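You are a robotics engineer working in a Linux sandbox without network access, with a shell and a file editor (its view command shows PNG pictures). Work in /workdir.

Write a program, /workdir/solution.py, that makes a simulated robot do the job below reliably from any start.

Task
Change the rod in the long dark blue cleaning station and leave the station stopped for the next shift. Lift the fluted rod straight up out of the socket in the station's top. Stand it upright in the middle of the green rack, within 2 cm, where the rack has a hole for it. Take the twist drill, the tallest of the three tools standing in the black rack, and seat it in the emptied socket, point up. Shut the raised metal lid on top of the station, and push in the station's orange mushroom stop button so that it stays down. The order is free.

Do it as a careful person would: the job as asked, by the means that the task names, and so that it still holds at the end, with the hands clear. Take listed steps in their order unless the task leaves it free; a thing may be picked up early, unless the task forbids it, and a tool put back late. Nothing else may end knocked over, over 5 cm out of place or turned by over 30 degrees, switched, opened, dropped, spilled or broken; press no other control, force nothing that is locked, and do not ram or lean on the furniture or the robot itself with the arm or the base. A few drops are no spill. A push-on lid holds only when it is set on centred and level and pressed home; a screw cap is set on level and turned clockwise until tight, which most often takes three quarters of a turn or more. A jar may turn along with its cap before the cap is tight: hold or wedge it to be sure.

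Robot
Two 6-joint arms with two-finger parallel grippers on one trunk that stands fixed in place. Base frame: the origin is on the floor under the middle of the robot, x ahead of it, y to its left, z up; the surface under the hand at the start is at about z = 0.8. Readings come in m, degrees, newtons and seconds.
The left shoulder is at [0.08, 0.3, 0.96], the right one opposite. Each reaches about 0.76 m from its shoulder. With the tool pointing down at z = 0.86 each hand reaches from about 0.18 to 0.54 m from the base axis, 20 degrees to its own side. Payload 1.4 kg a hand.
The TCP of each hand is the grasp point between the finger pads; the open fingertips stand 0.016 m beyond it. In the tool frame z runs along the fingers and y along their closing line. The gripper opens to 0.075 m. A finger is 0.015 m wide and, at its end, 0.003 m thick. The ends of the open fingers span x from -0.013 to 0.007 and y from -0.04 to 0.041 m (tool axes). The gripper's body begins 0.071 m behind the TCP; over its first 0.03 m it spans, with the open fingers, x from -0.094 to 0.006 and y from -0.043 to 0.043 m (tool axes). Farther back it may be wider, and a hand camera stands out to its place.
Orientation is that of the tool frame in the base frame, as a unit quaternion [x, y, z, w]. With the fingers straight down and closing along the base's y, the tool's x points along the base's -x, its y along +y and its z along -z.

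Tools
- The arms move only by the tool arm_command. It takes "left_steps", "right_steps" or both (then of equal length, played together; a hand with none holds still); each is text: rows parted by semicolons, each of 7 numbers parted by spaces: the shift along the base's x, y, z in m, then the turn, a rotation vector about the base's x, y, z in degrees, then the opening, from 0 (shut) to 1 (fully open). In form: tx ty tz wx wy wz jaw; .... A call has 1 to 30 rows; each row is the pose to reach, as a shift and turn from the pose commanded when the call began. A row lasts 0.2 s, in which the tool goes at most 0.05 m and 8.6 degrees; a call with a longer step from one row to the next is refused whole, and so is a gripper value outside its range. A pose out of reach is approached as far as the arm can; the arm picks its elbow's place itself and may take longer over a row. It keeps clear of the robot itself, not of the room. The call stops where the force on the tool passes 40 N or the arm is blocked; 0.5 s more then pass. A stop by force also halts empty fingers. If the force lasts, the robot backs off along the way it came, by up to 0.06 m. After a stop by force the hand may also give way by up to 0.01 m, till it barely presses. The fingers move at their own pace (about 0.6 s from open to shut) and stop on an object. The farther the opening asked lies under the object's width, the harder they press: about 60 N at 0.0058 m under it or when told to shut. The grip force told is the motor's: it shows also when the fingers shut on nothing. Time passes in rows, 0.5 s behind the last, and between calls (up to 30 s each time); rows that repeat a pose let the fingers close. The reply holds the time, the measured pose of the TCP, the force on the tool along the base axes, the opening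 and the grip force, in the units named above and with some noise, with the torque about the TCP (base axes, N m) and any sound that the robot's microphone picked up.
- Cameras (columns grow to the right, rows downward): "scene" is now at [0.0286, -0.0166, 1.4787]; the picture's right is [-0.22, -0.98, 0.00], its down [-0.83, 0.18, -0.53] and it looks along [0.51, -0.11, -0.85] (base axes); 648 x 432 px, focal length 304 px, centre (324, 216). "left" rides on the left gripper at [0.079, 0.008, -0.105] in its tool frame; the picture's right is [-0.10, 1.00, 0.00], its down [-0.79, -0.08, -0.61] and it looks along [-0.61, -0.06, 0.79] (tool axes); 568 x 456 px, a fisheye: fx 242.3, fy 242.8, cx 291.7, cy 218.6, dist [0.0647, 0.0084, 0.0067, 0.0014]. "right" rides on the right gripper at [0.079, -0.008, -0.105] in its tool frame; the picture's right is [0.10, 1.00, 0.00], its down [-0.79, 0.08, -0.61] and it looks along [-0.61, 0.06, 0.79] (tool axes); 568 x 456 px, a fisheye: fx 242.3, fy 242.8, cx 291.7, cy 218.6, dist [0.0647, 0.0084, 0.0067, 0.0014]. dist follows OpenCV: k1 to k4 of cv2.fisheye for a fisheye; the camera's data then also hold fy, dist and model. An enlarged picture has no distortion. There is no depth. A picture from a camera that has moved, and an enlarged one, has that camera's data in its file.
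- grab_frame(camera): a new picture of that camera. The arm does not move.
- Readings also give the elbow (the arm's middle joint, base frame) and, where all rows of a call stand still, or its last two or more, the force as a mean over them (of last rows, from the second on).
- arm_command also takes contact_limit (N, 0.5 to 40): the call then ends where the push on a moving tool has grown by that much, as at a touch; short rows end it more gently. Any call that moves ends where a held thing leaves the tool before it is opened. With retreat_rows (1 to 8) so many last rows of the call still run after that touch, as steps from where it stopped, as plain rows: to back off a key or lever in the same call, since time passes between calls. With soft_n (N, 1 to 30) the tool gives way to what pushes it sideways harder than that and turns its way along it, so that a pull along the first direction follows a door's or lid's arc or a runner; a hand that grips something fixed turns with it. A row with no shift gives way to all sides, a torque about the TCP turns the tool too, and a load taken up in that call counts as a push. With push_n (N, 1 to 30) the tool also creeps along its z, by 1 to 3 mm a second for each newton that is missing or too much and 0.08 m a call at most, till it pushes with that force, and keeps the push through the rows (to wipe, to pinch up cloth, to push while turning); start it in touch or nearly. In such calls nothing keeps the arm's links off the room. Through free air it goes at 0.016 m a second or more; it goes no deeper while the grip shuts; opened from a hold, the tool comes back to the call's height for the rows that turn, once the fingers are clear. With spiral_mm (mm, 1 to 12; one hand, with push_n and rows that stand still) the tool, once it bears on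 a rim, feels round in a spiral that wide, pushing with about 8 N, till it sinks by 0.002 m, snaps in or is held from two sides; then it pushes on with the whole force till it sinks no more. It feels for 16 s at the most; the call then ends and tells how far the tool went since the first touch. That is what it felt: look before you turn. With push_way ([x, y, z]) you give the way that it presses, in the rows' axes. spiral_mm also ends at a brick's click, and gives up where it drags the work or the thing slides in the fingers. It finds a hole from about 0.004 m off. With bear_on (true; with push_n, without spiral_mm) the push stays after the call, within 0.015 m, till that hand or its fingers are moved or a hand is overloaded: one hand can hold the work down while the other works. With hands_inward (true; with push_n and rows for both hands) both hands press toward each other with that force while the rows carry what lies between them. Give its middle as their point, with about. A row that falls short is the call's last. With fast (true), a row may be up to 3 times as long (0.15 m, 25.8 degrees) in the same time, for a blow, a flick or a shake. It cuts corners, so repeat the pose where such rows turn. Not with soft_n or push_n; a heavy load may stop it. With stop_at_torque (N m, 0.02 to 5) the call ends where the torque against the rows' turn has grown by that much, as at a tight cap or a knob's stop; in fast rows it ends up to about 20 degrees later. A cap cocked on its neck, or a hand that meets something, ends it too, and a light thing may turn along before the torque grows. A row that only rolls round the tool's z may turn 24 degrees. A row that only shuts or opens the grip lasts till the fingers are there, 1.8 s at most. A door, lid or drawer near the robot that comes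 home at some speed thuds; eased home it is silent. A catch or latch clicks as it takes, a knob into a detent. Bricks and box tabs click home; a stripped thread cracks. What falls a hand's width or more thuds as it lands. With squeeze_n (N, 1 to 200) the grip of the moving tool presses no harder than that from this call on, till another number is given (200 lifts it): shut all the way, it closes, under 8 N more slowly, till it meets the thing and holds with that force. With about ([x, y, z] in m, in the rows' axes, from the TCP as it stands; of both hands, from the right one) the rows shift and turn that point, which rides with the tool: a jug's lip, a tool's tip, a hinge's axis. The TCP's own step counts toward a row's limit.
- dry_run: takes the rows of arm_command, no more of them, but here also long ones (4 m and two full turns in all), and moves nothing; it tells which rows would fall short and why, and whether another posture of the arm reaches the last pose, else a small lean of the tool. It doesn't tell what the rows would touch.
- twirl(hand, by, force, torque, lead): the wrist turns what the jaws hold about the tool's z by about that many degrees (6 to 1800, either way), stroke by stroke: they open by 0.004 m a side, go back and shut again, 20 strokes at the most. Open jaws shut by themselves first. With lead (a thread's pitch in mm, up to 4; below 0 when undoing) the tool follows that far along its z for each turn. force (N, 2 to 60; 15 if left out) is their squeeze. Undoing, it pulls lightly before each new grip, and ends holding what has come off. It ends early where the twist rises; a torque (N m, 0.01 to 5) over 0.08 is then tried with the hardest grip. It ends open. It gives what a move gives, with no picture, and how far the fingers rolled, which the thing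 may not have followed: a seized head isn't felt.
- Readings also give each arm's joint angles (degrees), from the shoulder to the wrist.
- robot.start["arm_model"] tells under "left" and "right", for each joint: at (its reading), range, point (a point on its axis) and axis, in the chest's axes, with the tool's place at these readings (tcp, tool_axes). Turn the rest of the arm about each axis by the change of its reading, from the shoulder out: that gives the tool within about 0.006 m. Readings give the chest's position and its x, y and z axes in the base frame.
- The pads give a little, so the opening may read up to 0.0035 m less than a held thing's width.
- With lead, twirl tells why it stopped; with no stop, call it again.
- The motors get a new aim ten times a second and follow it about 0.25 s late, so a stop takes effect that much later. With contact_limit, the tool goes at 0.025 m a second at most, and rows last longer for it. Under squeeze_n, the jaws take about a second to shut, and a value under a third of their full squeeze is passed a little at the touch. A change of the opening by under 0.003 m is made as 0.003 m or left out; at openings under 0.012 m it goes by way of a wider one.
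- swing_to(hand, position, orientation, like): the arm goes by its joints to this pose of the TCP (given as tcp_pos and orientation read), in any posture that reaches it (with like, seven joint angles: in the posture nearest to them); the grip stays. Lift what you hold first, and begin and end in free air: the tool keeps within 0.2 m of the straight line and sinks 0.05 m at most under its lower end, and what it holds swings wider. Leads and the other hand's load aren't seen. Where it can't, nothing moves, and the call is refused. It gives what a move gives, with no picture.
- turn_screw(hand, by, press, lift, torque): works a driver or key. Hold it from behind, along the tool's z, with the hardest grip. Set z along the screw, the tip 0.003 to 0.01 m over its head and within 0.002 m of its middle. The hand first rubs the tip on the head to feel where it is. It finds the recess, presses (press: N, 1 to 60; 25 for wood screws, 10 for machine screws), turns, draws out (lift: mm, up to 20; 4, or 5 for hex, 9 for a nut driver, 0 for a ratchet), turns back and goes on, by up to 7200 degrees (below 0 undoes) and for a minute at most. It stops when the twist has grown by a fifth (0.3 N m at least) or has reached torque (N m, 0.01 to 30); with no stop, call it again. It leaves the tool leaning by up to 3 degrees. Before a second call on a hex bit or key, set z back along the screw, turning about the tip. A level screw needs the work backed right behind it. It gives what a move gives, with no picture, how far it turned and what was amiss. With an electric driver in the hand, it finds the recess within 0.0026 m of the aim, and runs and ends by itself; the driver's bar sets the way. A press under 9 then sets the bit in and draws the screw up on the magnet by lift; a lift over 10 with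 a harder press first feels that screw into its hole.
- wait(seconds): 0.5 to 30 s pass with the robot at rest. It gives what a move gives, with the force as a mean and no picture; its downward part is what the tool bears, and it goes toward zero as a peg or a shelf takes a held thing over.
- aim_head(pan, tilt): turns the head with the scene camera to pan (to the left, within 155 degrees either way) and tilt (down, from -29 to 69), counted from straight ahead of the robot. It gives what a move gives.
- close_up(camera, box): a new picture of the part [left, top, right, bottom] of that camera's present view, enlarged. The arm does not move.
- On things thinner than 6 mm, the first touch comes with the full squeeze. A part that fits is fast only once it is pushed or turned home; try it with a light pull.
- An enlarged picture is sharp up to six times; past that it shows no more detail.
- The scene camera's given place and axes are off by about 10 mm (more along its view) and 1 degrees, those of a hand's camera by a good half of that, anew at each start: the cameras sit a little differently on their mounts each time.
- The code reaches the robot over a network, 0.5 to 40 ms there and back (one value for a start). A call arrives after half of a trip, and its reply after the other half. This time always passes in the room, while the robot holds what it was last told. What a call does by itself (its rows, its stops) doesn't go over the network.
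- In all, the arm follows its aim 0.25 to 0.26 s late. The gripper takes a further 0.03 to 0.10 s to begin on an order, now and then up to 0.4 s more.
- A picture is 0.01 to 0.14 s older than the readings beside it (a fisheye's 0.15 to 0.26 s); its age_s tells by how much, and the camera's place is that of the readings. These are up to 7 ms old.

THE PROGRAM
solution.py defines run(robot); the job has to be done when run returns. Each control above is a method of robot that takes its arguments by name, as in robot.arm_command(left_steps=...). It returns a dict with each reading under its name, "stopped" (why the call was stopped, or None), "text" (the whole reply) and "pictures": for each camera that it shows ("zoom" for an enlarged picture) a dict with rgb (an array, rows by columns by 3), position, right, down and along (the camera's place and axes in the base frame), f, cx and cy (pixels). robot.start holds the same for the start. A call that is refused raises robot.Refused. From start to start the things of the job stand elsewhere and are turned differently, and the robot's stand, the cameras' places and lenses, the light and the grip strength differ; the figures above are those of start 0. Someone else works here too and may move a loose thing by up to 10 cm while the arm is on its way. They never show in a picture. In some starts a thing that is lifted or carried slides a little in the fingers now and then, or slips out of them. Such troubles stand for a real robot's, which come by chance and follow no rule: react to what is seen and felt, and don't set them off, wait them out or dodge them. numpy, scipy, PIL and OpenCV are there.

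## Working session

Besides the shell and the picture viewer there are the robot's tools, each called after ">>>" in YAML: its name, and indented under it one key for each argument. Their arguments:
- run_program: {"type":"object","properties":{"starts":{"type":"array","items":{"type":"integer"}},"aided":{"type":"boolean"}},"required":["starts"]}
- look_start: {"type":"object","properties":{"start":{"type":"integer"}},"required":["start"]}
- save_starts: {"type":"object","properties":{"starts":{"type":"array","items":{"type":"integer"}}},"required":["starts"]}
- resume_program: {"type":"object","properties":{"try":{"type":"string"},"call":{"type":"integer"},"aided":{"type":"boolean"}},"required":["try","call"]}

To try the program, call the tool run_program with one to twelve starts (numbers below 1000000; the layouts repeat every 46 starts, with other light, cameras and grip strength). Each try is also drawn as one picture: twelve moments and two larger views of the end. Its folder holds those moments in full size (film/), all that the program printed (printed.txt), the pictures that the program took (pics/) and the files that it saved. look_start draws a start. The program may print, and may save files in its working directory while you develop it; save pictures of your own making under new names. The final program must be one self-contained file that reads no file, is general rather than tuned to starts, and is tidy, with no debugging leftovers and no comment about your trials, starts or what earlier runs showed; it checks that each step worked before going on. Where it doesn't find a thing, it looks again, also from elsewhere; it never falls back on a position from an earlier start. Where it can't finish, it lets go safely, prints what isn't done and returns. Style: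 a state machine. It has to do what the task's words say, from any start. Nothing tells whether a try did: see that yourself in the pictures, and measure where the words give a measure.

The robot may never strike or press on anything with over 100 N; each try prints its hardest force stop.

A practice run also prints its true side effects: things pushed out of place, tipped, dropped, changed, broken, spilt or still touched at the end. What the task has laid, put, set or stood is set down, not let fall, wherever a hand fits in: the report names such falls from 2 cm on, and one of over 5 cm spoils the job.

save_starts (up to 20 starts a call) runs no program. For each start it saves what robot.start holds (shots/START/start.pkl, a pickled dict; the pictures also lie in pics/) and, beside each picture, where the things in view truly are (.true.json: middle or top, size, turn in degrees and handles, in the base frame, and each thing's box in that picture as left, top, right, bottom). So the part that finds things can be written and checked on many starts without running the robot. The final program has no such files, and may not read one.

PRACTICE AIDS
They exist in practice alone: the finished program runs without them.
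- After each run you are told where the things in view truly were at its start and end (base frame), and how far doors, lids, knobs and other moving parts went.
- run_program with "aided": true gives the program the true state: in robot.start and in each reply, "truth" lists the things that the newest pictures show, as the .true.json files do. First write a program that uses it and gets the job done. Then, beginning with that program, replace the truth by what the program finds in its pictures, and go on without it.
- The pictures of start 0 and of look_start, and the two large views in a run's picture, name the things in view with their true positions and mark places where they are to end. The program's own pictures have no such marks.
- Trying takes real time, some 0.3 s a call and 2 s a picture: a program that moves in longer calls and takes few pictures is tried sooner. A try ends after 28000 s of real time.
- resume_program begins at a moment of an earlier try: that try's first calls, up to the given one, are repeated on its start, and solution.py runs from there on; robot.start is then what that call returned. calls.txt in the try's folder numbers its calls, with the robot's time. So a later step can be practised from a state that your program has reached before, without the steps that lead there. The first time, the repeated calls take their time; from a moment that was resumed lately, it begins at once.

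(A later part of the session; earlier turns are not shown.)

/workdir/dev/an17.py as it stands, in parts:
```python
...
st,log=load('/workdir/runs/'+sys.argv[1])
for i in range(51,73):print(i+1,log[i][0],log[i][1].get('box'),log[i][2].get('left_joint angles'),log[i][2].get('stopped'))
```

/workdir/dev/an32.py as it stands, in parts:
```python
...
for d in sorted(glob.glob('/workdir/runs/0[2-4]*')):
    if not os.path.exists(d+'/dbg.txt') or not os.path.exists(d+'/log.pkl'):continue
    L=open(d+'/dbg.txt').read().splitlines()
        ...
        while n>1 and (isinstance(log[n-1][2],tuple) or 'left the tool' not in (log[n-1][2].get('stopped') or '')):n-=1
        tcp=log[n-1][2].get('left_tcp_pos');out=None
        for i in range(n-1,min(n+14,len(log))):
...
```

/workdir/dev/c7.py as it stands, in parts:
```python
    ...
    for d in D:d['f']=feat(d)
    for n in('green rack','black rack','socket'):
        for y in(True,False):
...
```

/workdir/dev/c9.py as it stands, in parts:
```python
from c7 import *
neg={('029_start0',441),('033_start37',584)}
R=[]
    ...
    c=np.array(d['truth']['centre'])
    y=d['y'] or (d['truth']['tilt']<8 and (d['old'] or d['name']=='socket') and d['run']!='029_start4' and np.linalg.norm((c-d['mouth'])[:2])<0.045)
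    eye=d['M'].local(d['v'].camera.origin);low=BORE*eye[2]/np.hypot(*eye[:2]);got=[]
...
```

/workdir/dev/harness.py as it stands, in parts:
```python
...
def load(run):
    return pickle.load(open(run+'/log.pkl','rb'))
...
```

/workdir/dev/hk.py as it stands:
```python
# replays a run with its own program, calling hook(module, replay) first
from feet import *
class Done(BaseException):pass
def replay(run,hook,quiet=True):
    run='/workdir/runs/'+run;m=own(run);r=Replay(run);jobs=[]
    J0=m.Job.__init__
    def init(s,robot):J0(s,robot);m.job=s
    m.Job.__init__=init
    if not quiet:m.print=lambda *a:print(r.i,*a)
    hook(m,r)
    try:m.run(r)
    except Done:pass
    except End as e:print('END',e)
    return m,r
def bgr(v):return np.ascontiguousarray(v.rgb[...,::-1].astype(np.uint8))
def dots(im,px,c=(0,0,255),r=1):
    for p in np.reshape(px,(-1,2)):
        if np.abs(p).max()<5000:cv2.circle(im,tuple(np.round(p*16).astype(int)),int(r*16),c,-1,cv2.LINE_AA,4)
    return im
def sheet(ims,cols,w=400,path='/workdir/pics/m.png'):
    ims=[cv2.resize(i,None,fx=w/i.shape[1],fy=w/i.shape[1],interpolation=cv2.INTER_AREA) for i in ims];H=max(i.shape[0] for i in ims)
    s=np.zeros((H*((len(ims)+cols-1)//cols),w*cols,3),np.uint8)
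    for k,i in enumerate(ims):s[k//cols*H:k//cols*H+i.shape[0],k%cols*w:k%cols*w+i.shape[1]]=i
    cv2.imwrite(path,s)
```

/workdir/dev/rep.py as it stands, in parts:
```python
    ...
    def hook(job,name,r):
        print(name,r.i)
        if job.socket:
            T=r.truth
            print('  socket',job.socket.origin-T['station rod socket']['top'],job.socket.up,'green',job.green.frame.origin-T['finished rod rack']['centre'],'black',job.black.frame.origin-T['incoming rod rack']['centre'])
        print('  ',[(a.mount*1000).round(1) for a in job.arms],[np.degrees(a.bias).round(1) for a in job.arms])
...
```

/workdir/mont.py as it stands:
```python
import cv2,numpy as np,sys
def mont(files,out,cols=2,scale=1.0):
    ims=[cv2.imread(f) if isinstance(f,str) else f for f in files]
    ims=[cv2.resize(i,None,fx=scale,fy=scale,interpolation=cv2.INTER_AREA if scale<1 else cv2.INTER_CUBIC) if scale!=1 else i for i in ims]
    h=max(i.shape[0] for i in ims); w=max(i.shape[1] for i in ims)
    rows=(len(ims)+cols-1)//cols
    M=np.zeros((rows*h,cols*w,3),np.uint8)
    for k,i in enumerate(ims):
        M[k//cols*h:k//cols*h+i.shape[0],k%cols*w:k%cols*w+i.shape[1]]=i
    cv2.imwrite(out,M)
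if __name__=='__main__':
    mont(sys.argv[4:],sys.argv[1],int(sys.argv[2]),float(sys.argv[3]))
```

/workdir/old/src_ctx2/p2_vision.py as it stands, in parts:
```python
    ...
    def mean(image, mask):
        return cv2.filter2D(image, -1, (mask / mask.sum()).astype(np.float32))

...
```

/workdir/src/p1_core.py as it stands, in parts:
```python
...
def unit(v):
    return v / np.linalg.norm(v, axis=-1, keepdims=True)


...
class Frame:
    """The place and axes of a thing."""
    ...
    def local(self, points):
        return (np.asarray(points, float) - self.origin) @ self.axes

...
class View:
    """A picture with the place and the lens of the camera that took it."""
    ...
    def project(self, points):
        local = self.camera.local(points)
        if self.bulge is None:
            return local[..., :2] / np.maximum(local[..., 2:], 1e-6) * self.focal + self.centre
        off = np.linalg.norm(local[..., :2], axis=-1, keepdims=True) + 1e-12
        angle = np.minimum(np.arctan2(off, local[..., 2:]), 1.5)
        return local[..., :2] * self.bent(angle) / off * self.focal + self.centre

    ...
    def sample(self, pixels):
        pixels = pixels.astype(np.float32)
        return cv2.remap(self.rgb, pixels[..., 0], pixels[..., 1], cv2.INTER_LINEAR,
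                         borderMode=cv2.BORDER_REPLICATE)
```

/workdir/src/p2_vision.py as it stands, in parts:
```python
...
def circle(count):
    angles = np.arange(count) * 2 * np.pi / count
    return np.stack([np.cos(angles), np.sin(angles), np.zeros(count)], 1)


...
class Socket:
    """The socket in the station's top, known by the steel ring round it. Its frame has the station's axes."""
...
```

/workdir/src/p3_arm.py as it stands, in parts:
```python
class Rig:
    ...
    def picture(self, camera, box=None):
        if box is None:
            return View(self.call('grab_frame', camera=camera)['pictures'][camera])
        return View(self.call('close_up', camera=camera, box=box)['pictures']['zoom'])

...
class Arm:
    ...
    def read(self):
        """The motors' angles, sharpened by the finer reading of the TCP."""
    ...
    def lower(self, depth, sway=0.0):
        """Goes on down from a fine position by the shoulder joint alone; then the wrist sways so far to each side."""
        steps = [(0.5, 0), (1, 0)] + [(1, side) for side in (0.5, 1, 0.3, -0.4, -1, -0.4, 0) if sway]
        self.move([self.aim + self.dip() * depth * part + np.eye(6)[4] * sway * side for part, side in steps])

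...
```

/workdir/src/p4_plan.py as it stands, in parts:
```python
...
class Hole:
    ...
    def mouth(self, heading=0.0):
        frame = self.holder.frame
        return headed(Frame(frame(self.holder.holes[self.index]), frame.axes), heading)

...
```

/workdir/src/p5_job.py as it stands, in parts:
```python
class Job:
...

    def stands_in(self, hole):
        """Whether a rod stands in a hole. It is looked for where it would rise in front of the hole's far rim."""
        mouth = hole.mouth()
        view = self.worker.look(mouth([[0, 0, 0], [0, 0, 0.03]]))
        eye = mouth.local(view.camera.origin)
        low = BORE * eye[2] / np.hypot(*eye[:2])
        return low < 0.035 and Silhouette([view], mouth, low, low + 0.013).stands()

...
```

```bash
cd /workdir/dev; cat c7.py; cat > d1.py <<'E'
# collects the pictures of find_piece with the truth
from hk import *
import pickle,glob
D=pickle.load(open('foot_views.pkl','rb')) if os.path.exists('foot_views.pkl') else []
have={d['run'] for d in D}
for pat in sys.argv[1:]:
  for path in sorted(glob.glob('/workdir/runs/'+pat)):
    run=os.path.basename(path)
    if run in have or not os.path.exists(path+'/log.pkl'):continue
    st,log=load(path)
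    def hook(m,r):
        look=m.Arm.look;state={}
        def lk(a,*x,**k):
            state['v']=v=look(a,*x,**k);return v
        m.Arm.look=lk
        name='stands_in' if hasattr(m.Job,'stands_in') else 'foot_near'
        f=getattr(m.Job,name)
        def si(j,hole,*x):
            out=f(j,hole,*x)
            if hole==j.piece.hole or out:
                t=log[r.i-1][2].get('truth') or [];t=t['things'] if isinstance(t,dict) else t
                key='fluted' if j.piece.name=='rod' else 'drill';hn={'socket':'socket','green rack':'finished rod','black rack':'incoming'}[hole.holder.name]
                v=state['v'];M=hole.mouth()
                D.append(dict(run=run,i=r.i,name=hole.holder.name,out=out,piece=[x for x in t if key in x['name']],holder=[x for x in t if hn in x['name']],
                  rgb=v.rgb.astype(np.uint8),cam=(v.camera.origin,v.camera.axes),focal=v.focal,centre=v.centre,M=(M.origin,M.axes),H=(hole.holder.frame.origin,hole.holder.frame.axes),
                  index=hole.index,holes=hole.holder.holes,tools=dict(hole.holder.tools)))
            return out
        setattr(m.Job,name,si)
    try:replay(run,hook)
    except Exception as e:print(run,'EXC',repr(e))
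    pickle.dump(D,open('foot_views.pkl','wb'))
print(len(D))
E
timeout 560 python3 d1.py '041*' '031_start33' 2>&1 | tail -5
```

```text
from walk import *
import pickle
P.print=lambda *a:None
D=pickle.load(open('stands0.pkl','rb'))+pickle.load(open('stands1.pkl','rb'))
def prep(d):
    p=dict(d['pic']);p['rgb']=cv2.imdecode(p['rgb'],1);d['v']=View(p);c=np.array(d['truth']['centre'])
    d['F']=Frame(*d['frame']);d['M']=headed(Frame(d['mouth'],d['F'].axes),0)
    top=0.8745 if d['name']=='socket' else 0.834
    d['y']=bool(np.linalg.norm((c-d['mouth'])[:2])<0.022 and d['truth']['tilt']<8 and abs(c[2]-(top-d['depth']+d['length']/2))<0.006)
for d in D:prep(d)
def dark(d,lo,hi):
    v,M=d['v'],d['M'];aside=unit(np.cross(UP,M.local(v.camera.origin)))
    pts=np.linspace(lo,hi,24)[:,None,None]*UP+np.arange(-12,12.1,.5)[:,None]*aside/1000
    return np.log(v.sample(v.project(M(pts)))@BRIGHT+15)
def feat(d):
    s=Silhouette([d['v']],d['M'],0.003,0.016);e=s.along[[0,-1]];sh=s.shares(*e);w=np.ptp(s.sides(*e)) if sh.min()>0 else 0
    g=dark(d,0.008,0.02);x=np.arange(-12,12.1,.5)
    core=g[:,abs(x)<=3.5];L=np.median(g[:,x<=-7.5],axis=1);R=np.median(g[:,x>=7.5],axis=1)
    dk=np.median(np.minimum(L,R)-np.median(core,axis=1))
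    diff=np.median(np.minimum(np.abs(core-L[:,None]).mean(1),np.abs(core-R[:,None]).mean(1)))
    return sh.sum(),w*1000,dk,diff
if __name__=='__main__':
    for d in D:d['f']=feat(d)
    for n in('green rack','black rack','socket'):
        for y in(True,False):
            E=[d for d in D if d['name']==n and d['y']==y]
            if not E:continue
            F=np.array([d['f'] for d in E]);print(n,y,len(E),'old wrong',sum(d['old']!=y for d in E))
            for k,nm in enumerate(('sum','w','dark','diff')):
                o=np.sort(F[:,k]);print('   ',nm,np.round(o[:5],2),np.round(np.median(o),2),np.round(o[-5:],2))
36
```

```bash
cd /workdir/dev; cat > d2.py <<'E'
from c7 import *
import copy
OLD=D;N=pickle.load(open('foot_views.pkl','rb'))
def mk(d):
    v=View.__new__(View);v.rgb=d['rgb'].astype(np.float32);v.camera=Frame(*d['cam']);v.focal=d['focal'];v.centre=d['centre'];v.bulge=None;v.size=np.array(v.rgb.shape[1::-1]);return v
S=[]
for d in OLD:
    c=np.array(d['truth']['centre'])
    y=d['y'] or (d['truth']['tilt']<8 and (d['old'] or d['name']=='socket') and d['run']!='029_start4' and np.linalg.norm((c-d['mouth'])[:2])<0.045)
    if (d['run'],d['i']) in {('029_start0',441),('033_start37',584)}:y=False
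    S.append(dict(tag=f"{d['run']}:{d['i']}",name=d['name'],v=d['v'],M=d['M'],true=np.zeros(2) if y else None,top=y and c[2]>(0.915 if d['name']=='socket' else 0.868)))
for d in N:
    true=None;top=False;H=Frame(*d['H']);M=Frame(*d['M'])
    if d['piece'] and d['holder'] and d['piece'][0]['tilt']<8:
        off=np.array(d['piece'][0]['centre'])-d['holder'][0]['centre']-(M.origin-H.origin)
        top=d['piece'][0]['centre'][2]>(0.915 if d['name']=='socket' else 0.868)
        if np.linalg.norm(off[:2])<0.06:true=off[:2] if top or np.linalg.norm(off[:2])>0.015 else np.zeros(2)
    S.append(dict(tag=f"{d['run']}:{d['i']}",name=d['name'],v=mk(d),M=M,true=true,top=top))
def find_foot(view,frame,half):
    grid=np.arange(-half,half,0.0005)
    places=np.stack(np.meshgrid(grid,grid,[0.0]),-1).reshape(-1,1,3)
    toward=unit((frame.local(view.camera.origin)-places)*[1,1,0]);aside=np.cross(UP,toward)
    smooth=copy.copy(view);smooth.rgb=np.log(cv2.GaussianBlur(view.rgb,(0,0),1.2)+15)
    def edge(spokes,heights,step):
        rim=places+spokes*ROD_RADIUS+heights*UP
        inner,outer=(smooth.sample(view.project(frame(rim+side*step))) for side in(-1,1))
        return np.sqrt(np.linalg.norm(outer-inner,axis=-1)).mean(1)
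    angles=np.linspace(-1.1,1.1,11)[:,None];spokes=np.cos(angles)*toward+np.sin(angles)*aside
    arc=edge(spokes,0,0.0005*spokes-0.0003*UP)
    left,right=(edge(side*aside,np.linspace(0.001,0.02,12)[:,None],0.0005*side*aside) for side in(-1,1))
    score=arc*left*right;b=score.argmax()
    return score[b]**(1/3),places[b,0],(arc[b],left[b],right[b])
if __name__=='__main__':
    import time;t=time.time()
    for s in S:s['f']=find_foot(s['v'],s['M'],0.025)
    print((time.time()-t)/len(S))
    for n in('green rack','black rack','socket'):
        E=[s for s in S if s['name']==n and s['true'] is not None];err=np.array([np.linalg.norm(s['f'][1][:2]-s['true']) for s in E])
        print(n,len(E),'err',np.round(1000*np.percentile(err,[50,75,90]),1),'score',np.sort([s['f'][0] for s in E])[:5].round(2))
        for s,e in zip(E,err):
            if e>0.004 or s['top']:print('   ',s['tag'],s['top'],np.round(1000*s['true']),np.round(1000*s['f'][1][:2]),np.round(s['f'][2],2))
        print('  empty',np.sort([s['f'][0] for s in S if s['name']==n and s['true'] is None]).round(2)[-8:])
E
python3 d2.py
```

```text
Traceback (most recent call last):
  File "/workdir/dev/d2.py", line 15, in <module>
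    off=np.array(d['piece'][0]['centre'])-d['holder'][0]['centre']-(M.origin-H.origin)
                                          ~~~~~~~~~~~~~~^^^^^^^^^^
KeyError: 'centre'
```

```bash
cd /workdir/dev; sed -i "s/-d\['holder'\]\[0\]\['centre'\]-/-(d['holder'][0].get('centre') or d['holder'][0]['top'])-/" d2.py; python3 d2.py
```

```text
0.11708306398044448
green rack 72 err [1.5 1.6 1.8] score [0.79 0.82 0.82 0.83 0.83]
    041_start21:131 True [-3. -8.] [-2. -7.] [0.7  0.88 0.9 ]
    041_start33:107 True [ 4. 11.] [ 4. 11.] [0.9  0.81 0.85]
  empty [0.76 0.76 0.76 0.77 0.78 0.78 0.8  0.83]
black rack 9 err [1.5 1.6 1.8] score [0.88 0.93 0.93 0.93 0.95]
  empty [0.7  0.71 0.71 0.72 0.72 0.77 0.85 0.9 ]
socket 92 err [1.8 2.1 3.8] score [0.9  0.92 0.93 0.95 0.95]
    031_start48:190 False [0. 0.] [12. -5.] [1.38 1.01 1.02]
    032_start33:254 True [0. 0.] [-0. 11.] [0.8  1.07 1.01]
    033_start38:199 False [0. 0.] [ 4. -2.] [0.96 1.16 0.87]
    037_start221:214 False [0. 0.] [ 5. -2.] [1.46 1.06 0.95]
    031_start33:98 True [0. 0.] [-14.   3.] [0.87 1.19 1.14]
    032_start25:233 True [0. 0.] [-22. -13.] [0.87 0.97 0.85]
    033_start37:225 False [0. 0.] [15. -3.] [1.27 1.12 1.04]
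    033_start37:341 False [0. 0.] [ 9. -4.] [1.37 1.06 0.95]
    041_start16:261 True [-16.   0.] [-18.   0.] [0.96 1.23 1.12]
    041_start21:458 False [0. 0.] [-15.   3.] [1.16 1.14 0.6 ]
    031_start33:98 True [-13.   3.] [-14.   3.] [0.87 1.19 1.14]
  empty [0.5  0.52 0.58 0.61 0.65 0.71 0.72 0.72]
```

```bash
cd /workdir/dev; cat > d3.py <<'E'
from d2 import *
for s in S:
    if s['top'] and s['true'] is not None and not s['true'].any():s['true']={'032_start33:254':np.array([0,.011]),'031_start33:98':np.array([-.013,.003]),'032_start25:233':np.array([-.022,-.013])}[s['tag']]
def feats(view,frame,half):
    grid=np.arange(-half,half,0.0005)
    places=np.stack(np.meshgrid(grid,grid,[0.0]),-1).reshape(-1,1,3)
    toward=unit((frame.local(view.camera.origin)-places)*[1,1,0]);aside=np.cross(UP,toward)
    smooth=copy.copy(view);smooth.rgb=np.log(cv2.GaussianBlur(view.rgb,(0,0),1.2)+15)
    def edge(spokes,heights,step):
        rim=places+spokes*ROD_RADIUS+heights*UP
        inner,outer=(smooth.sample(view.project(frame(rim+side*step))) for side in(-1,1))
        return np.sqrt(np.minimum(np.linalg.norm(outer-inner,axis=-1),9))
    angles=np.linspace(-1.1,1.1,11)[:,None];spokes=np.cos(angles)*toward+np.sin(angles)*aside
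    arc=edge(spokes,0,0.0005*spokes-0.0003*UP)
    hs=np.arange(-8,25)[:,None]/1000
    return places[:,0],arc.astype(np.float16),np.array([edge(side*aside,hs,0.0005*side*aside) for side in(-1,1)]).astype(np.float16)
def variants(pl,arc,fl):
    arc=arc.astype(np.float32);fl=fl.astype(np.float32)
    A=arc.mean(1);Ac=np.minimum(arc,0.9).mean(1);lo=fl[...,9:15].mean(-1);hi=fl[...,15:].mean(-1);be=fl[...,1:6].mean(-1);al=fl[...,9:].mean(-1)
    inh=np.linalg.norm(pl,axis=1)<0.003
    yield 'base',(A*al.prod(0))**(1/3)
    yield 'lohi',(A*lo.min(0)*hi.min(0))**(1/3)
    for k in(.2,.4):
        yield f'below{k}',(A*lo.min(0)*hi.min(0))**(1/3)-k*be.min(0)
        yield f'below{k}c',(Ac*lo.min(0)*hi.min(0))**(1/3)-k*be.min(0)
        yield f'add{k}',(A+lo.mean(0)+2*hi.min(0))/4-k*be.min(0)
res=collections.defaultdict(list)
for s in S:
    pl,arc,fl=feats(s['v'],s['M'],0.03)
    for k,sc in variants(pl,arc,fl):res[k].append((sc.max(),pl[sc.argmax(),:2],sc[np.linalg.norm(pl,axis=1)<0.003].max()))
for k,R in res.items():
    bad=[(s['tag'][:11],np.round(1000*r[1]).astype(int).tolist(),round(float(r[0]-r[2]),2)) for s,r in zip(S,R) if s['true'] is not None and np.linalg.norm(r[1]-s['true'])>0.004]
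    print(k,len(bad),bad[:5]);print('     gain of tops',[round(float(r[0]-r[2]),2) for s,r in zip(S,R) if s['top']],'pos',np.sort([r[0] for s,r in zip(S,R) if s['true'] is not None])[:4].round(2),'neg',np.sort([r[0] for s,r in zip(S,R) if s['true'] is None])[-6:].round(2))
E
sed -i '1a import collections' d3.py; python3 d3.py
```

```text
base 5 [('031_start48', [12, -5], 0.49), ('037_start22', [5, -2], 0.15), ('033_start37', [15, -3], 0.55), ('033_start37', [9, -4], 0.13), ('041_start21', [-16, 3], 0.17)]
     gain of tops [0.42, 0.31, 0.53, 0.37, 0.22, 0.14, 0.31] pos [0.79 0.82 0.83 0.84] neg [0.82 0.83 0.83 0.84 0.85 0.99]
lohi 13 [('029_start3:', [7, -3], 0.02), ('031_start48', [12, -5], 0.49), ('033_start38', [4, -2], 0.02), ('035_start20', [7, -3], 0.02), ('037_start21', [5, -1], 0.01)]
     gain of tops [0.56, 0.3, 0.5, 0.45, 0.19, 0.23, 0.3] pos [0.74 0.74 0.75 0.75] neg [0.79 0.79 0.8  0.82 0.87 0.92]
below0.2 7 [('031_start48', [12, -5], 0.46), ('037_start22', [4, -1], 0.17), ('029_start1:', [-8, 5], 0.01), ('033_start37', [15, -3], 0.58), ('033_start37', [10, -4], 0.1)]
     gain of tops [0.55, 0.39, 0.49, 0.51, 0.18, 0.23, 0.39] pos [0.63 0.66 0.66 0.67] neg [0.66 0.67 0.71 0.74 0.75 0.84]
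below0.2c 19 [('029_start3:', [-8, 5], 0.0), ('031_start48', [12, -5], 0.31), ('032_start33', [5, 0], 0.01), ('033_start38', [4, -2], 0.01), ('035_start20', [7, -3], 0.03)]
     gain of tops [0.54, 0.41, 0.49, 0.49, 0.24, 0.28, 0.41] pos [0.59 0.62 0.62 0.63] neg [0.65 0.65 0.71 0.72 0.72 0.76]
add0.2 5 [('031_start48', [12, -5], 0.34), ('037_start22', [4, -1], 0.11), ('033_start37', [15, -3], 0.45), ('033_start37', [10, -4], 0.12), ('041_start21', [-15, 3], 0.25)]
     gain of tops [0.43, 0.29, 0.41, 0.26, 0.2, 0.2, 0.29] pos [0.65 0.66 0.67 0.67] neg [0.71 0.75 0.75 0.77 0.78 0.86]
below0.4 11 [('029_start3:', [-8, 5], 0.03), ('031_start48', [12, -5], 0.42), ('035_start20', [-8, 5], 0.0), ('037_start22', [4, -1], 0.16), ('029_start1:', [-8, 5], 0.04)]
     gain of tops [0.53, 0.46, 0.48, 0.5, 0.17, 0.22, 0.46] pos [0.52 0.57 0.57 0.57] neg [0.59 0.59 0.65 0.7  0.7  0.77]
below0.4c 20 [('029_start3:', [-8, 5], 0.05), ('031_start35', [-8, 5], 0.03), ('031_start48', [12, -5], 0.29), ('034_start37', [-5, 3], 0.02), ('035_start20', [-8, 5], 0.07)]
     gain of tops [0.52, 0.47, 0.48, 0.49, 0.21, 0.24, 0.47] pos [0.5  0.52 0.52 0.54] neg [0.58 0.58 0.65 0.67 0.67 0.71]
add0.4 14 [('029_start3:', [-8, 5], 0.01), ('031_start46', [-8, 5], 0.0), ('031_start48', [12, -5], 0.29), ('033_start38', [-8, 5], 0.0), ('034_start37', [-4, 3], 0.02)]
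     gain of tops [0.42, 0.38, 0.39, 0.25, 0.19, 0.18, 0.38] pos [0.55 0.57 0.6  0.6 ] neg [0.65 0.7  0.7  0.73 0.75 0.81]
```

```bash
cd /workdir/dev; cat > d4.py <<'E'
from d2 import *
from hk import bgr,dots,sheet
ims=[]
for s in S:
    if s['tag'] in('031_start48:190','033_start37:225','033_start37:341','041_start21:458','037_start221:214','041_start33:107','032_start33:254','041_start21:131'):
        f=find_foot(s['v'],s['M'],0.03);im=bgr(s['v']);dots(im,s['v'].project(s['M'](f[1]+circle(16)*0.005)),(0,0,255),1.5);dots(im,s['v'].project(s['M'](circle(16)*0.005)),(0,255,0),1.2)
        c=s['v'].project(s['M'].origin).astype(int);im=im[max(c[1]-110,0):c[1]+130,max(c[0]-120,0):c[0]+120].copy();cv2.putText(im,s['tag'],(3,12),0,.4,(0,255,255));ims.append(im)
sheet(ims,4,300)
E
python3 d4.py
```

```text
(no output)
```

View /workdir/pics/m.png

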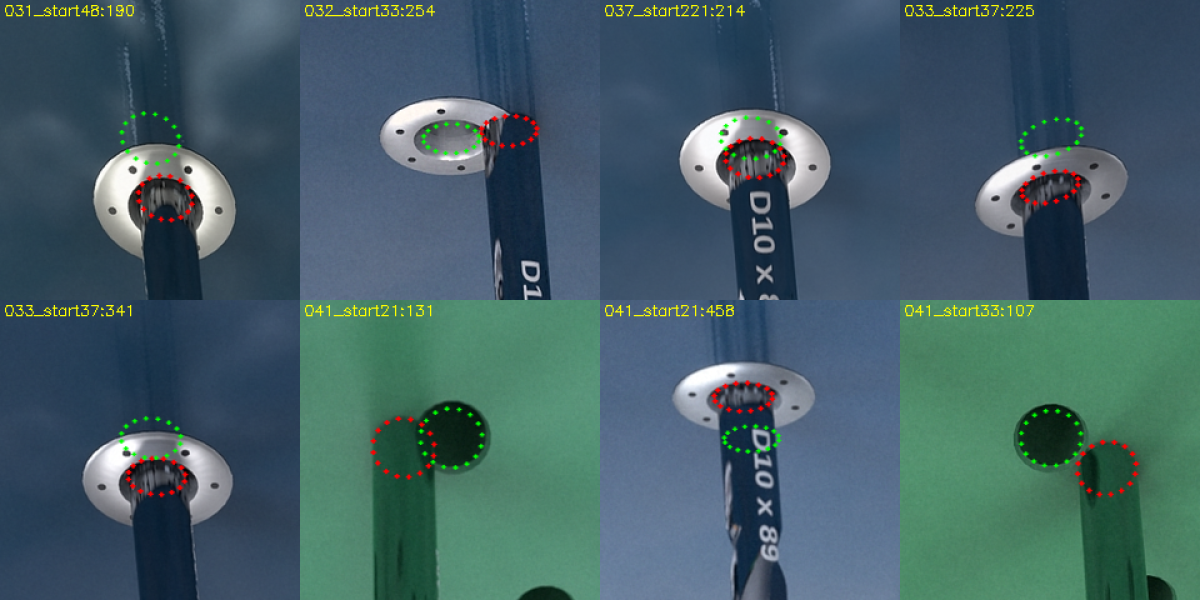

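```bash
cd /workdir/dev; for x in 041_start21:458 037_start221:214 033_start37:225 033_start37:341 031_start48:190; do r=${x%:*}; n=${x#*:}; echo $x; awk -v n=$n '$1>=n-3 && $1<=n' ../runs/$r/dbg.txt | cut -c1-80 | tr '\n' ';'; echo; done; cat > d5.py <<'E'
from hk import *
ims=[]
for run,n in(('041_start21',458),('037_start221',214),('033_start37',225)):
    def hook(m,r):
        f=m.Socket.find
        def find(s,view,near,half,spread):
            out=f(s,view,near,half,spread)
            if n-3<=r.i<n and out:
                im=bgr(view);dots(im,view.project(out(circle(36)*0.01255)),(0,0,255),1.2);c=view.project(out.origin).astype(int)
                im=im[max(c[1]-110,0):c[1]+130,max(c[0]-120,0):c[0]+120].copy();cv2.putText(im,f'{run}:{r.i}',(3,12),0,.4,(0,255,255));ims.append(im)
            if r.i>=n-1:raise Done
            return out
        m.Socket.find=find
    replay(run,hook)
sheet(ims,6,210)
E
python3 d5.py
```

```text
041_start21:458
456 DBG round 0.01255 0.35 [-53.   27.6  23.8];456 DBG round 0.01255 0.86 [-35.    7.8  15.1];456 DBG round 0.01255 0.26 [ 2.9 -2.7 -2.3];457 DBG round 0.01255 0.85 [14.1 -1.8 -6.2];458 DBG stands [0.99 0.71] 0.84;458 DBG state next_part;458 DBG state finish;
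037_start221:214
212 DBG round 0.01255 0.86 [ 6.4 -3.4 -4.2];212 DBG round 0.01255 0.12 [ 10.8  -7.  -11.3];212 DBG round 0.01255 0.36 [-36.3  24.3  20.3];213 DBG round 0.01255 0.86 [-0.3 -1.1  1. ];214 DBG stands [0.6939 0.6531] [np.float64(-5.4), np.float64(4.4)];214 DBG state next_part;214 DBG state finish;
033_start37:225
223 DBG round 0.01255 0.86 [ 20.5  -2.7 -12.2];223 DBG round 0.01255 0.42 [-21.9   5.3   9.2];223 DBG round 0.01255 0.35 [-8.3  2.7  5.8];224 DBG round 0.01255 0.86 [1.1 0.7 0.6];225 DBG stands [0.4706 0.2353] [np.float64(-4.0), np.float64(5.7)];225 DBG state seek_piece;
033_start37:341
339 DBG round 0.01255 0.32 [ 35.4 -25.7 -23.9];339 DBG round 0.01255 0.33 [ 10.8 -11.   -8.8];339 DBG round 0.01255 0.86 [ 46.6 -25.4 -38.4];340 DBG round 0.01255 0.86 [ 6.6 -4.3 -4.4];341 DBG stands [0.5253 0.4848] [np.float64(-5.3), np.float64(4.3)];341 DBG state seek_piece;
031_start48:190
188 DBG round 0.01255 0.32 [ 29.3 -22.2 -25.3];188 DBG round 0.01255 0.31 [  9.3 -10.8 -11.5];188 DBG round 0.01255 0.86 [ 42.8 -27.1 -50.5];189 DBG round 0.01255 0.86 [-8.6  4.4  7.6];189 DBG round 0.01255 0.12 [-9.   9.3 10.1];190 DBG stands [0.4051 0.2025] [np.float64(-6.3), np.float64(3.3)];190 DBG state seek_piece;Traceback (most recent call last):
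  File "/workdir/dev/d5.py", line 14, in <module>
    replay(run,hook)
    ~~~~~~^^^^^^^^^^
  File "/workdir/dev/hk.py", line 11, in replay
    try:m.run(r)
        ~~~~~^^^
  File "/workdir/runs/041_start21/prog.py", line 1912, in run
    state = job.step(state)
  File "/workdir/runs/041_start21/prog.py", line 1901, in step
    return state()
  File "/workdir/runs/041_start21/prog.py", line 1797, in find_piece
    self.sight(holder)
    ~~~~~~~~~~^^^^^^^^
  File "/workdir/runs/041_start21/prog.py", line 1315, in sight
    holder.frame = self.sight_station(self.worker, self.button * Frame(BUTTON_TO_SOCKET), holder.find, 0.03)
                   ~~~~~~~~~~~~~~~~~~^^^^^^^^^^^^^^^^^^^^^^^^^^^^^^^^^^^^^^^^^^^^^^^^^^^^^^^^^^^^^^^^^^^^^^^
  File "/workdir/runs/041_start21/prog.py", line 1297, in sight_station
    first = finder(arm.look(near(circle(8) * 0.1)), near, 0.08, LOOSE)
  File "/workdir/dev/d5.py", line 9, in find
    im=bgr(view);dots(im,view.project(out(circle(36)*0.01255)),(0,0,255),1.2);c=view.project(out.origin).astype(int)
                                          ^^^^^^
NameError: name 'circle' is not defined
```

View /workdir/pics/m.png

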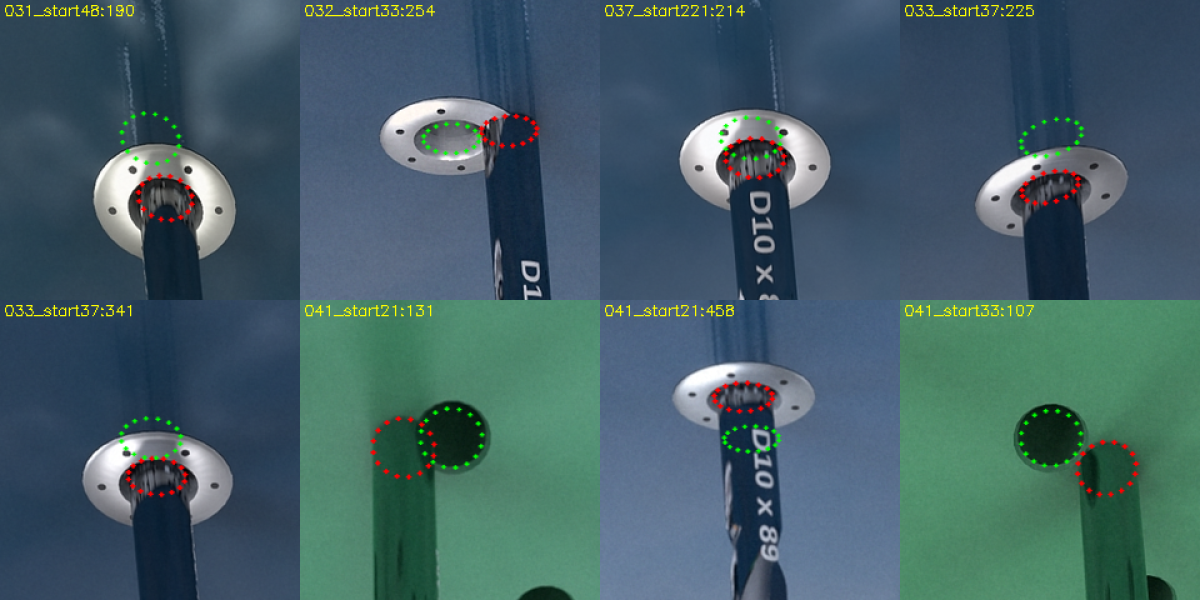

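```bash
cd /workdir/dev; cat > d5.py <<'E'
from hk import *
ims=[]
for run,n in(('041_start21',458),('033_start37',225)):
    def hook(m,r):
        look=m.Arm.look;got=[]
        def lk(a,*x,**k):
            v=look(a,*x,**k)
            if n-2<=r.i<=n:got.append((r.i,v));print(r.i,v.camera.origin.round(4),v.camera.up.round(3),v.focal.round(),v.centre.round(),v.size)
            if r.i>=n:
                out=m.job.socket.frame;print('frame',out.origin.round(4),out.up.round(3))
                for i,view in got:
                    im=bgr(view);dots(im,view.project(out(m.circle(36)*0.01255)),(0,0,255),1.2);c=view.project(out.origin).astype(int)
                    im=im[max(c[1]-110,0):c[1]+130,max(c[0]-120,0):c[0]+120].copy();cv2.putText(im,f'{run}:{i}',(3,12),0,.4,(0,255,255));ims.append(im)
                raise Done
            return v
        m.Arm.look=lk
    replay(run,hook)
    st,log=load('/workdir/runs/'+run)
    for i in range(n-4,n):
        nm,kw,r=log[i];print(i+1,nm,kw.get('box'),r.get('clock'),[(p.get('age_s'),np.round(p['position'],4)) for p in r.get('pictures',{}).values()],r.get('left_tcp_pos'))
sheet(ims,6,210)
E
python3 d5.py
```

```text
456 [0.4996 0.32   1.0065] [ 0.991 -0.129  0.041] [479. 479.] [408. 614.] [568 568]
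457 [0.5011 0.3198 1.0088] [ 0.991 -0.128  0.049] [1175. 1175.] [437. 856.] [568 568]
458 [0.5011 0.3198 1.0089] [ 0.991 -0.128  0.049] [1199. 1199.] [444. 826.] [568 568]
frame [0.7753 0.2604 0.8833] [-0.003 -0.007  1.   ]
455 arm_command None 683.7 [] [0.6023, 0.3025, 0.9853]
456 close_up [152, 0, 348, 195] None [(0.183, array([0.4724, 0.3208, 0.995 ]))] None
457 close_up [217, 65, 312, 160] None [(0.166, array([0.4741, 0.3206, 0.9972]))] None
458 close_up [216, 72, 311, 167] None [(0.186, array([0.4741, 0.3206, 0.9973]))] None
223 [0.5135 0.1085 0.9922] [ 0.921 -0.384  0.056] [471. 471.] [176. 602.] [568 568]
224 [0.5121 0.1089 0.9898] [ 0.922 -0.385  0.048] [935. 935.] [ 104. 1023.] [568 568]
225 [0.5119 0.109  0.9893] [ 0.922 -0.385  0.046] [984. 984.] [100. 995.] [568 568]
frame [0.7228 0.0706 0.8629] [ 0.029 -0.003  1.   ]
222 arm_command None 301.8 [] [0.6391, 0.0534, 1.0358]
223 close_up [227, 0, 429, 201] None [(0.224, array([0.5218, 0.1081, 1.0134]))] None
224 close_up [280, 12, 375, 107] None [(0.197, array([0.5207, 0.1084, 1.0108]))] None
225 close_up [280, 23, 375, 118] None [(0.197, array([0.5205, 0.1085, 1.0103]))] None
```

View /workdir/pics/m.png

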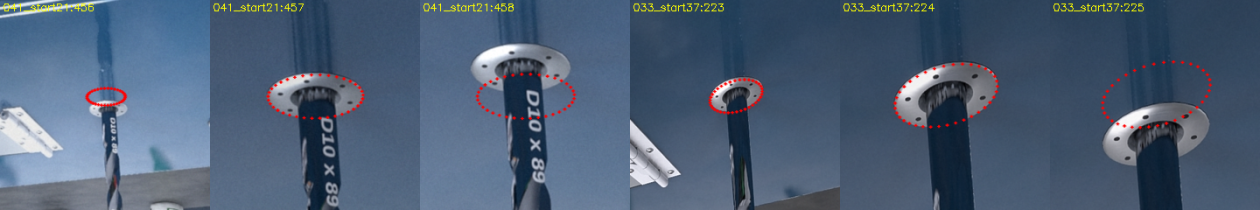

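```bash
cd /workdir/dev; cat > an33.py <<'E'
import glob,collections
from walk import *
R=collections.defaultdict(list)
for d in sorted(glob.glob('/workdir/runs/039*')+glob.glob('/workdir/runs/041*')):
    st,log=load(d);L=[l for l in open(d+'/dbg.txt').read().splitlines() if 'DBG state' in l]
    for i in range(1,len(log)-2):
        if log[i][0]!='arm_command' or isinstance(log[i][2],tuple):continue
        j=i+1;ps=[]
        while j<len(log) and log[j][0] in('close_up','grab_frame') and log[j][1]['camera']!='scene':
            ps.append(list(log[j][2]['pictures'].values())[0]['position']);j+=1
        if len(ps)<2:continue
        rows=np.array([[float(x) for x in r.split()] for r in [v for k,v in log[i][1].items() if 'steps' in k][0].split(';')])
        size=np.linalg.norm(rows[-1,:3]);state=[l.split()[-1] for l in L if int(l.split()[0])<=i][-1]
        R[state,'big' if size>0.06 else 'small'].append((1000*np.linalg.norm(np.subtract(ps[-1],ps[0])),d[14:],i+1,len(rows)))
for k,v in sorted(R.items()):
    a=np.array([x[0] for x in v]);print(k,len(a),np.percentile(a,[50,75,90,100]).round(1),'>0.5:',(a>0.5).sum())
A=sorted((x for v in R.values() for x in v),reverse=True)[:8];print([(round(a,1),*b) for a,*b in A])
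for _,d,i,n in A[:3]:
    st,log=load('/workdir/runs/'+d);rows=[v for k,v in log[i-1][1].items() if 'steps' in k][0].split(';');print(d,i,[' '.join(f'{float(x):.3f}' for x in r.split()[:6]) for r in rows[-4:]]);print(log[i-1][2]['text'][:200].replace('\n',' | '), log[i-1][2]['left_joint angles'])
E
python3 an33.py
```

```text
('choose_drill', 'big') 14 [0.  0.1 0.1 0.2] >0.5: 0
('choose_drill', 'small') 5 [0.  0.3 0.3 0.3] >0.5: 0
('find_piece', 'big') 42 [0.  0.1 0.1 2.9] >0.5: 1
('find_piece', 'small') 16 [0.  0.1 0.1 0.1] >0.5: 0
('inspect', 'big') 27 [0.  0.1 0.3 0.7] >0.5: 2
('inspect', 'small') 13 [0.  0.1 0.1 0.2] >0.5: 0
('press_button', 'big') 20 [0.  0.1 0.1 0.2] >0.5: 0
('put_back', 'big') 3 [0.  1.2 1.9 2.4] >0.5: 1
('put_back', 'small') 7 [0.1 0.1 0.1 0.2] >0.5: 0
('set_piece', 'big') 33 [0.  0.  0.1 0.4] >0.5: 0
('set_piece', 'small') 138 [0.  0.1 0.1 0.9] >0.5: 3
('shut_lid', 'big') 20 [0.  0.1 0.3 0.9] >0.5: 2
[(np.float64(2.9), '041_start21', 455, 13), (np.float64(2.4), '039_start232', 172, 9), (np.float64(0.9), '041_start5', 53, 13), (np.float64(0.9), '039_start231', 209, 4), (np.float64(0.7), '039_start227', 49, 7), (np.float64(0.7), '039_start227', 52, 12), (np.float64(0.6), '041_start27', 57, 20), (np.float64(0.6), '039_start234', 182, 4)]
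041_start21 455 ['-0.118 0.039 0.008 -0.015 8.946 -0.551', '-0.126 0.041 0.007 -0.032 9.455 -0.558', '-0.129 0.041 0.006 -0.043 9.667 -0.489', '-0.129 0.041 0.006 -0.043 9.667 -0.489']
clock: 683.7 | left_tcp_pos: [0.6023, 0.3025, 0.9853] | left_orientation: [0.035, 0.91, -0.015, 0.414] | left_ft_force: [-3.0, 0.0, -4.0] | left_wrist_torque: [0.04, -0.09, 0.05] | left_grip_width: 0.04 | left_fi [-1.2, 26.8, 0.0, 81.3, 23.2, 85.8, -3.7]
039_start232 172 ['0.022 0.012 -0.045 3.345 -0.458 -2.619', '0.025 0.011 -0.081 3.884 1.597 -2.681', '0.025 0.011 -0.095 4.106 2.447 -2.707', '0.025 0.011 -0.095 4.106 2.447 -2.707']
clock: 255.9 | left_tcp_pos: [0.6947, 0.1064, 1.0261] | left_orientation: [0.164, 0.834, -0.101, 0.517] | left_ft_force: [11.2, -3.2, 0.9] | left_wrist_torque: [0.02, 0.06, 0.04] | left_grip_width: 0.0082 | left_ [15.7, 49.2, 0.0, 45.5, 21.9, 84.2, -3.0]
041_start5 53 ['0.229 0.194 0.019 2.284 -24.690 16.542', '0.236 0.209 0.018 2.710 -25.987 17.384', '0.239 0.214 0.018 2.834 -26.433 17.701', '0.239 0.214 0.018 2.834 -26.433 17.701']
clock: 79.8 | left_tcp_pos: [0.6299, 0.4925, 1.017] | left_orientation: [-0.14, 0.875, 0.057, 0.46] | left_ft_force: [-10.1, -3.6, -2.6] | left_wrist_torque: [0.03, -0.02, 0.01] | left_grip_width: 0.0 | left_fing [-19.4, 36.6, 0.0, 63.0, 25.1, 87.2, 0.1]
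```

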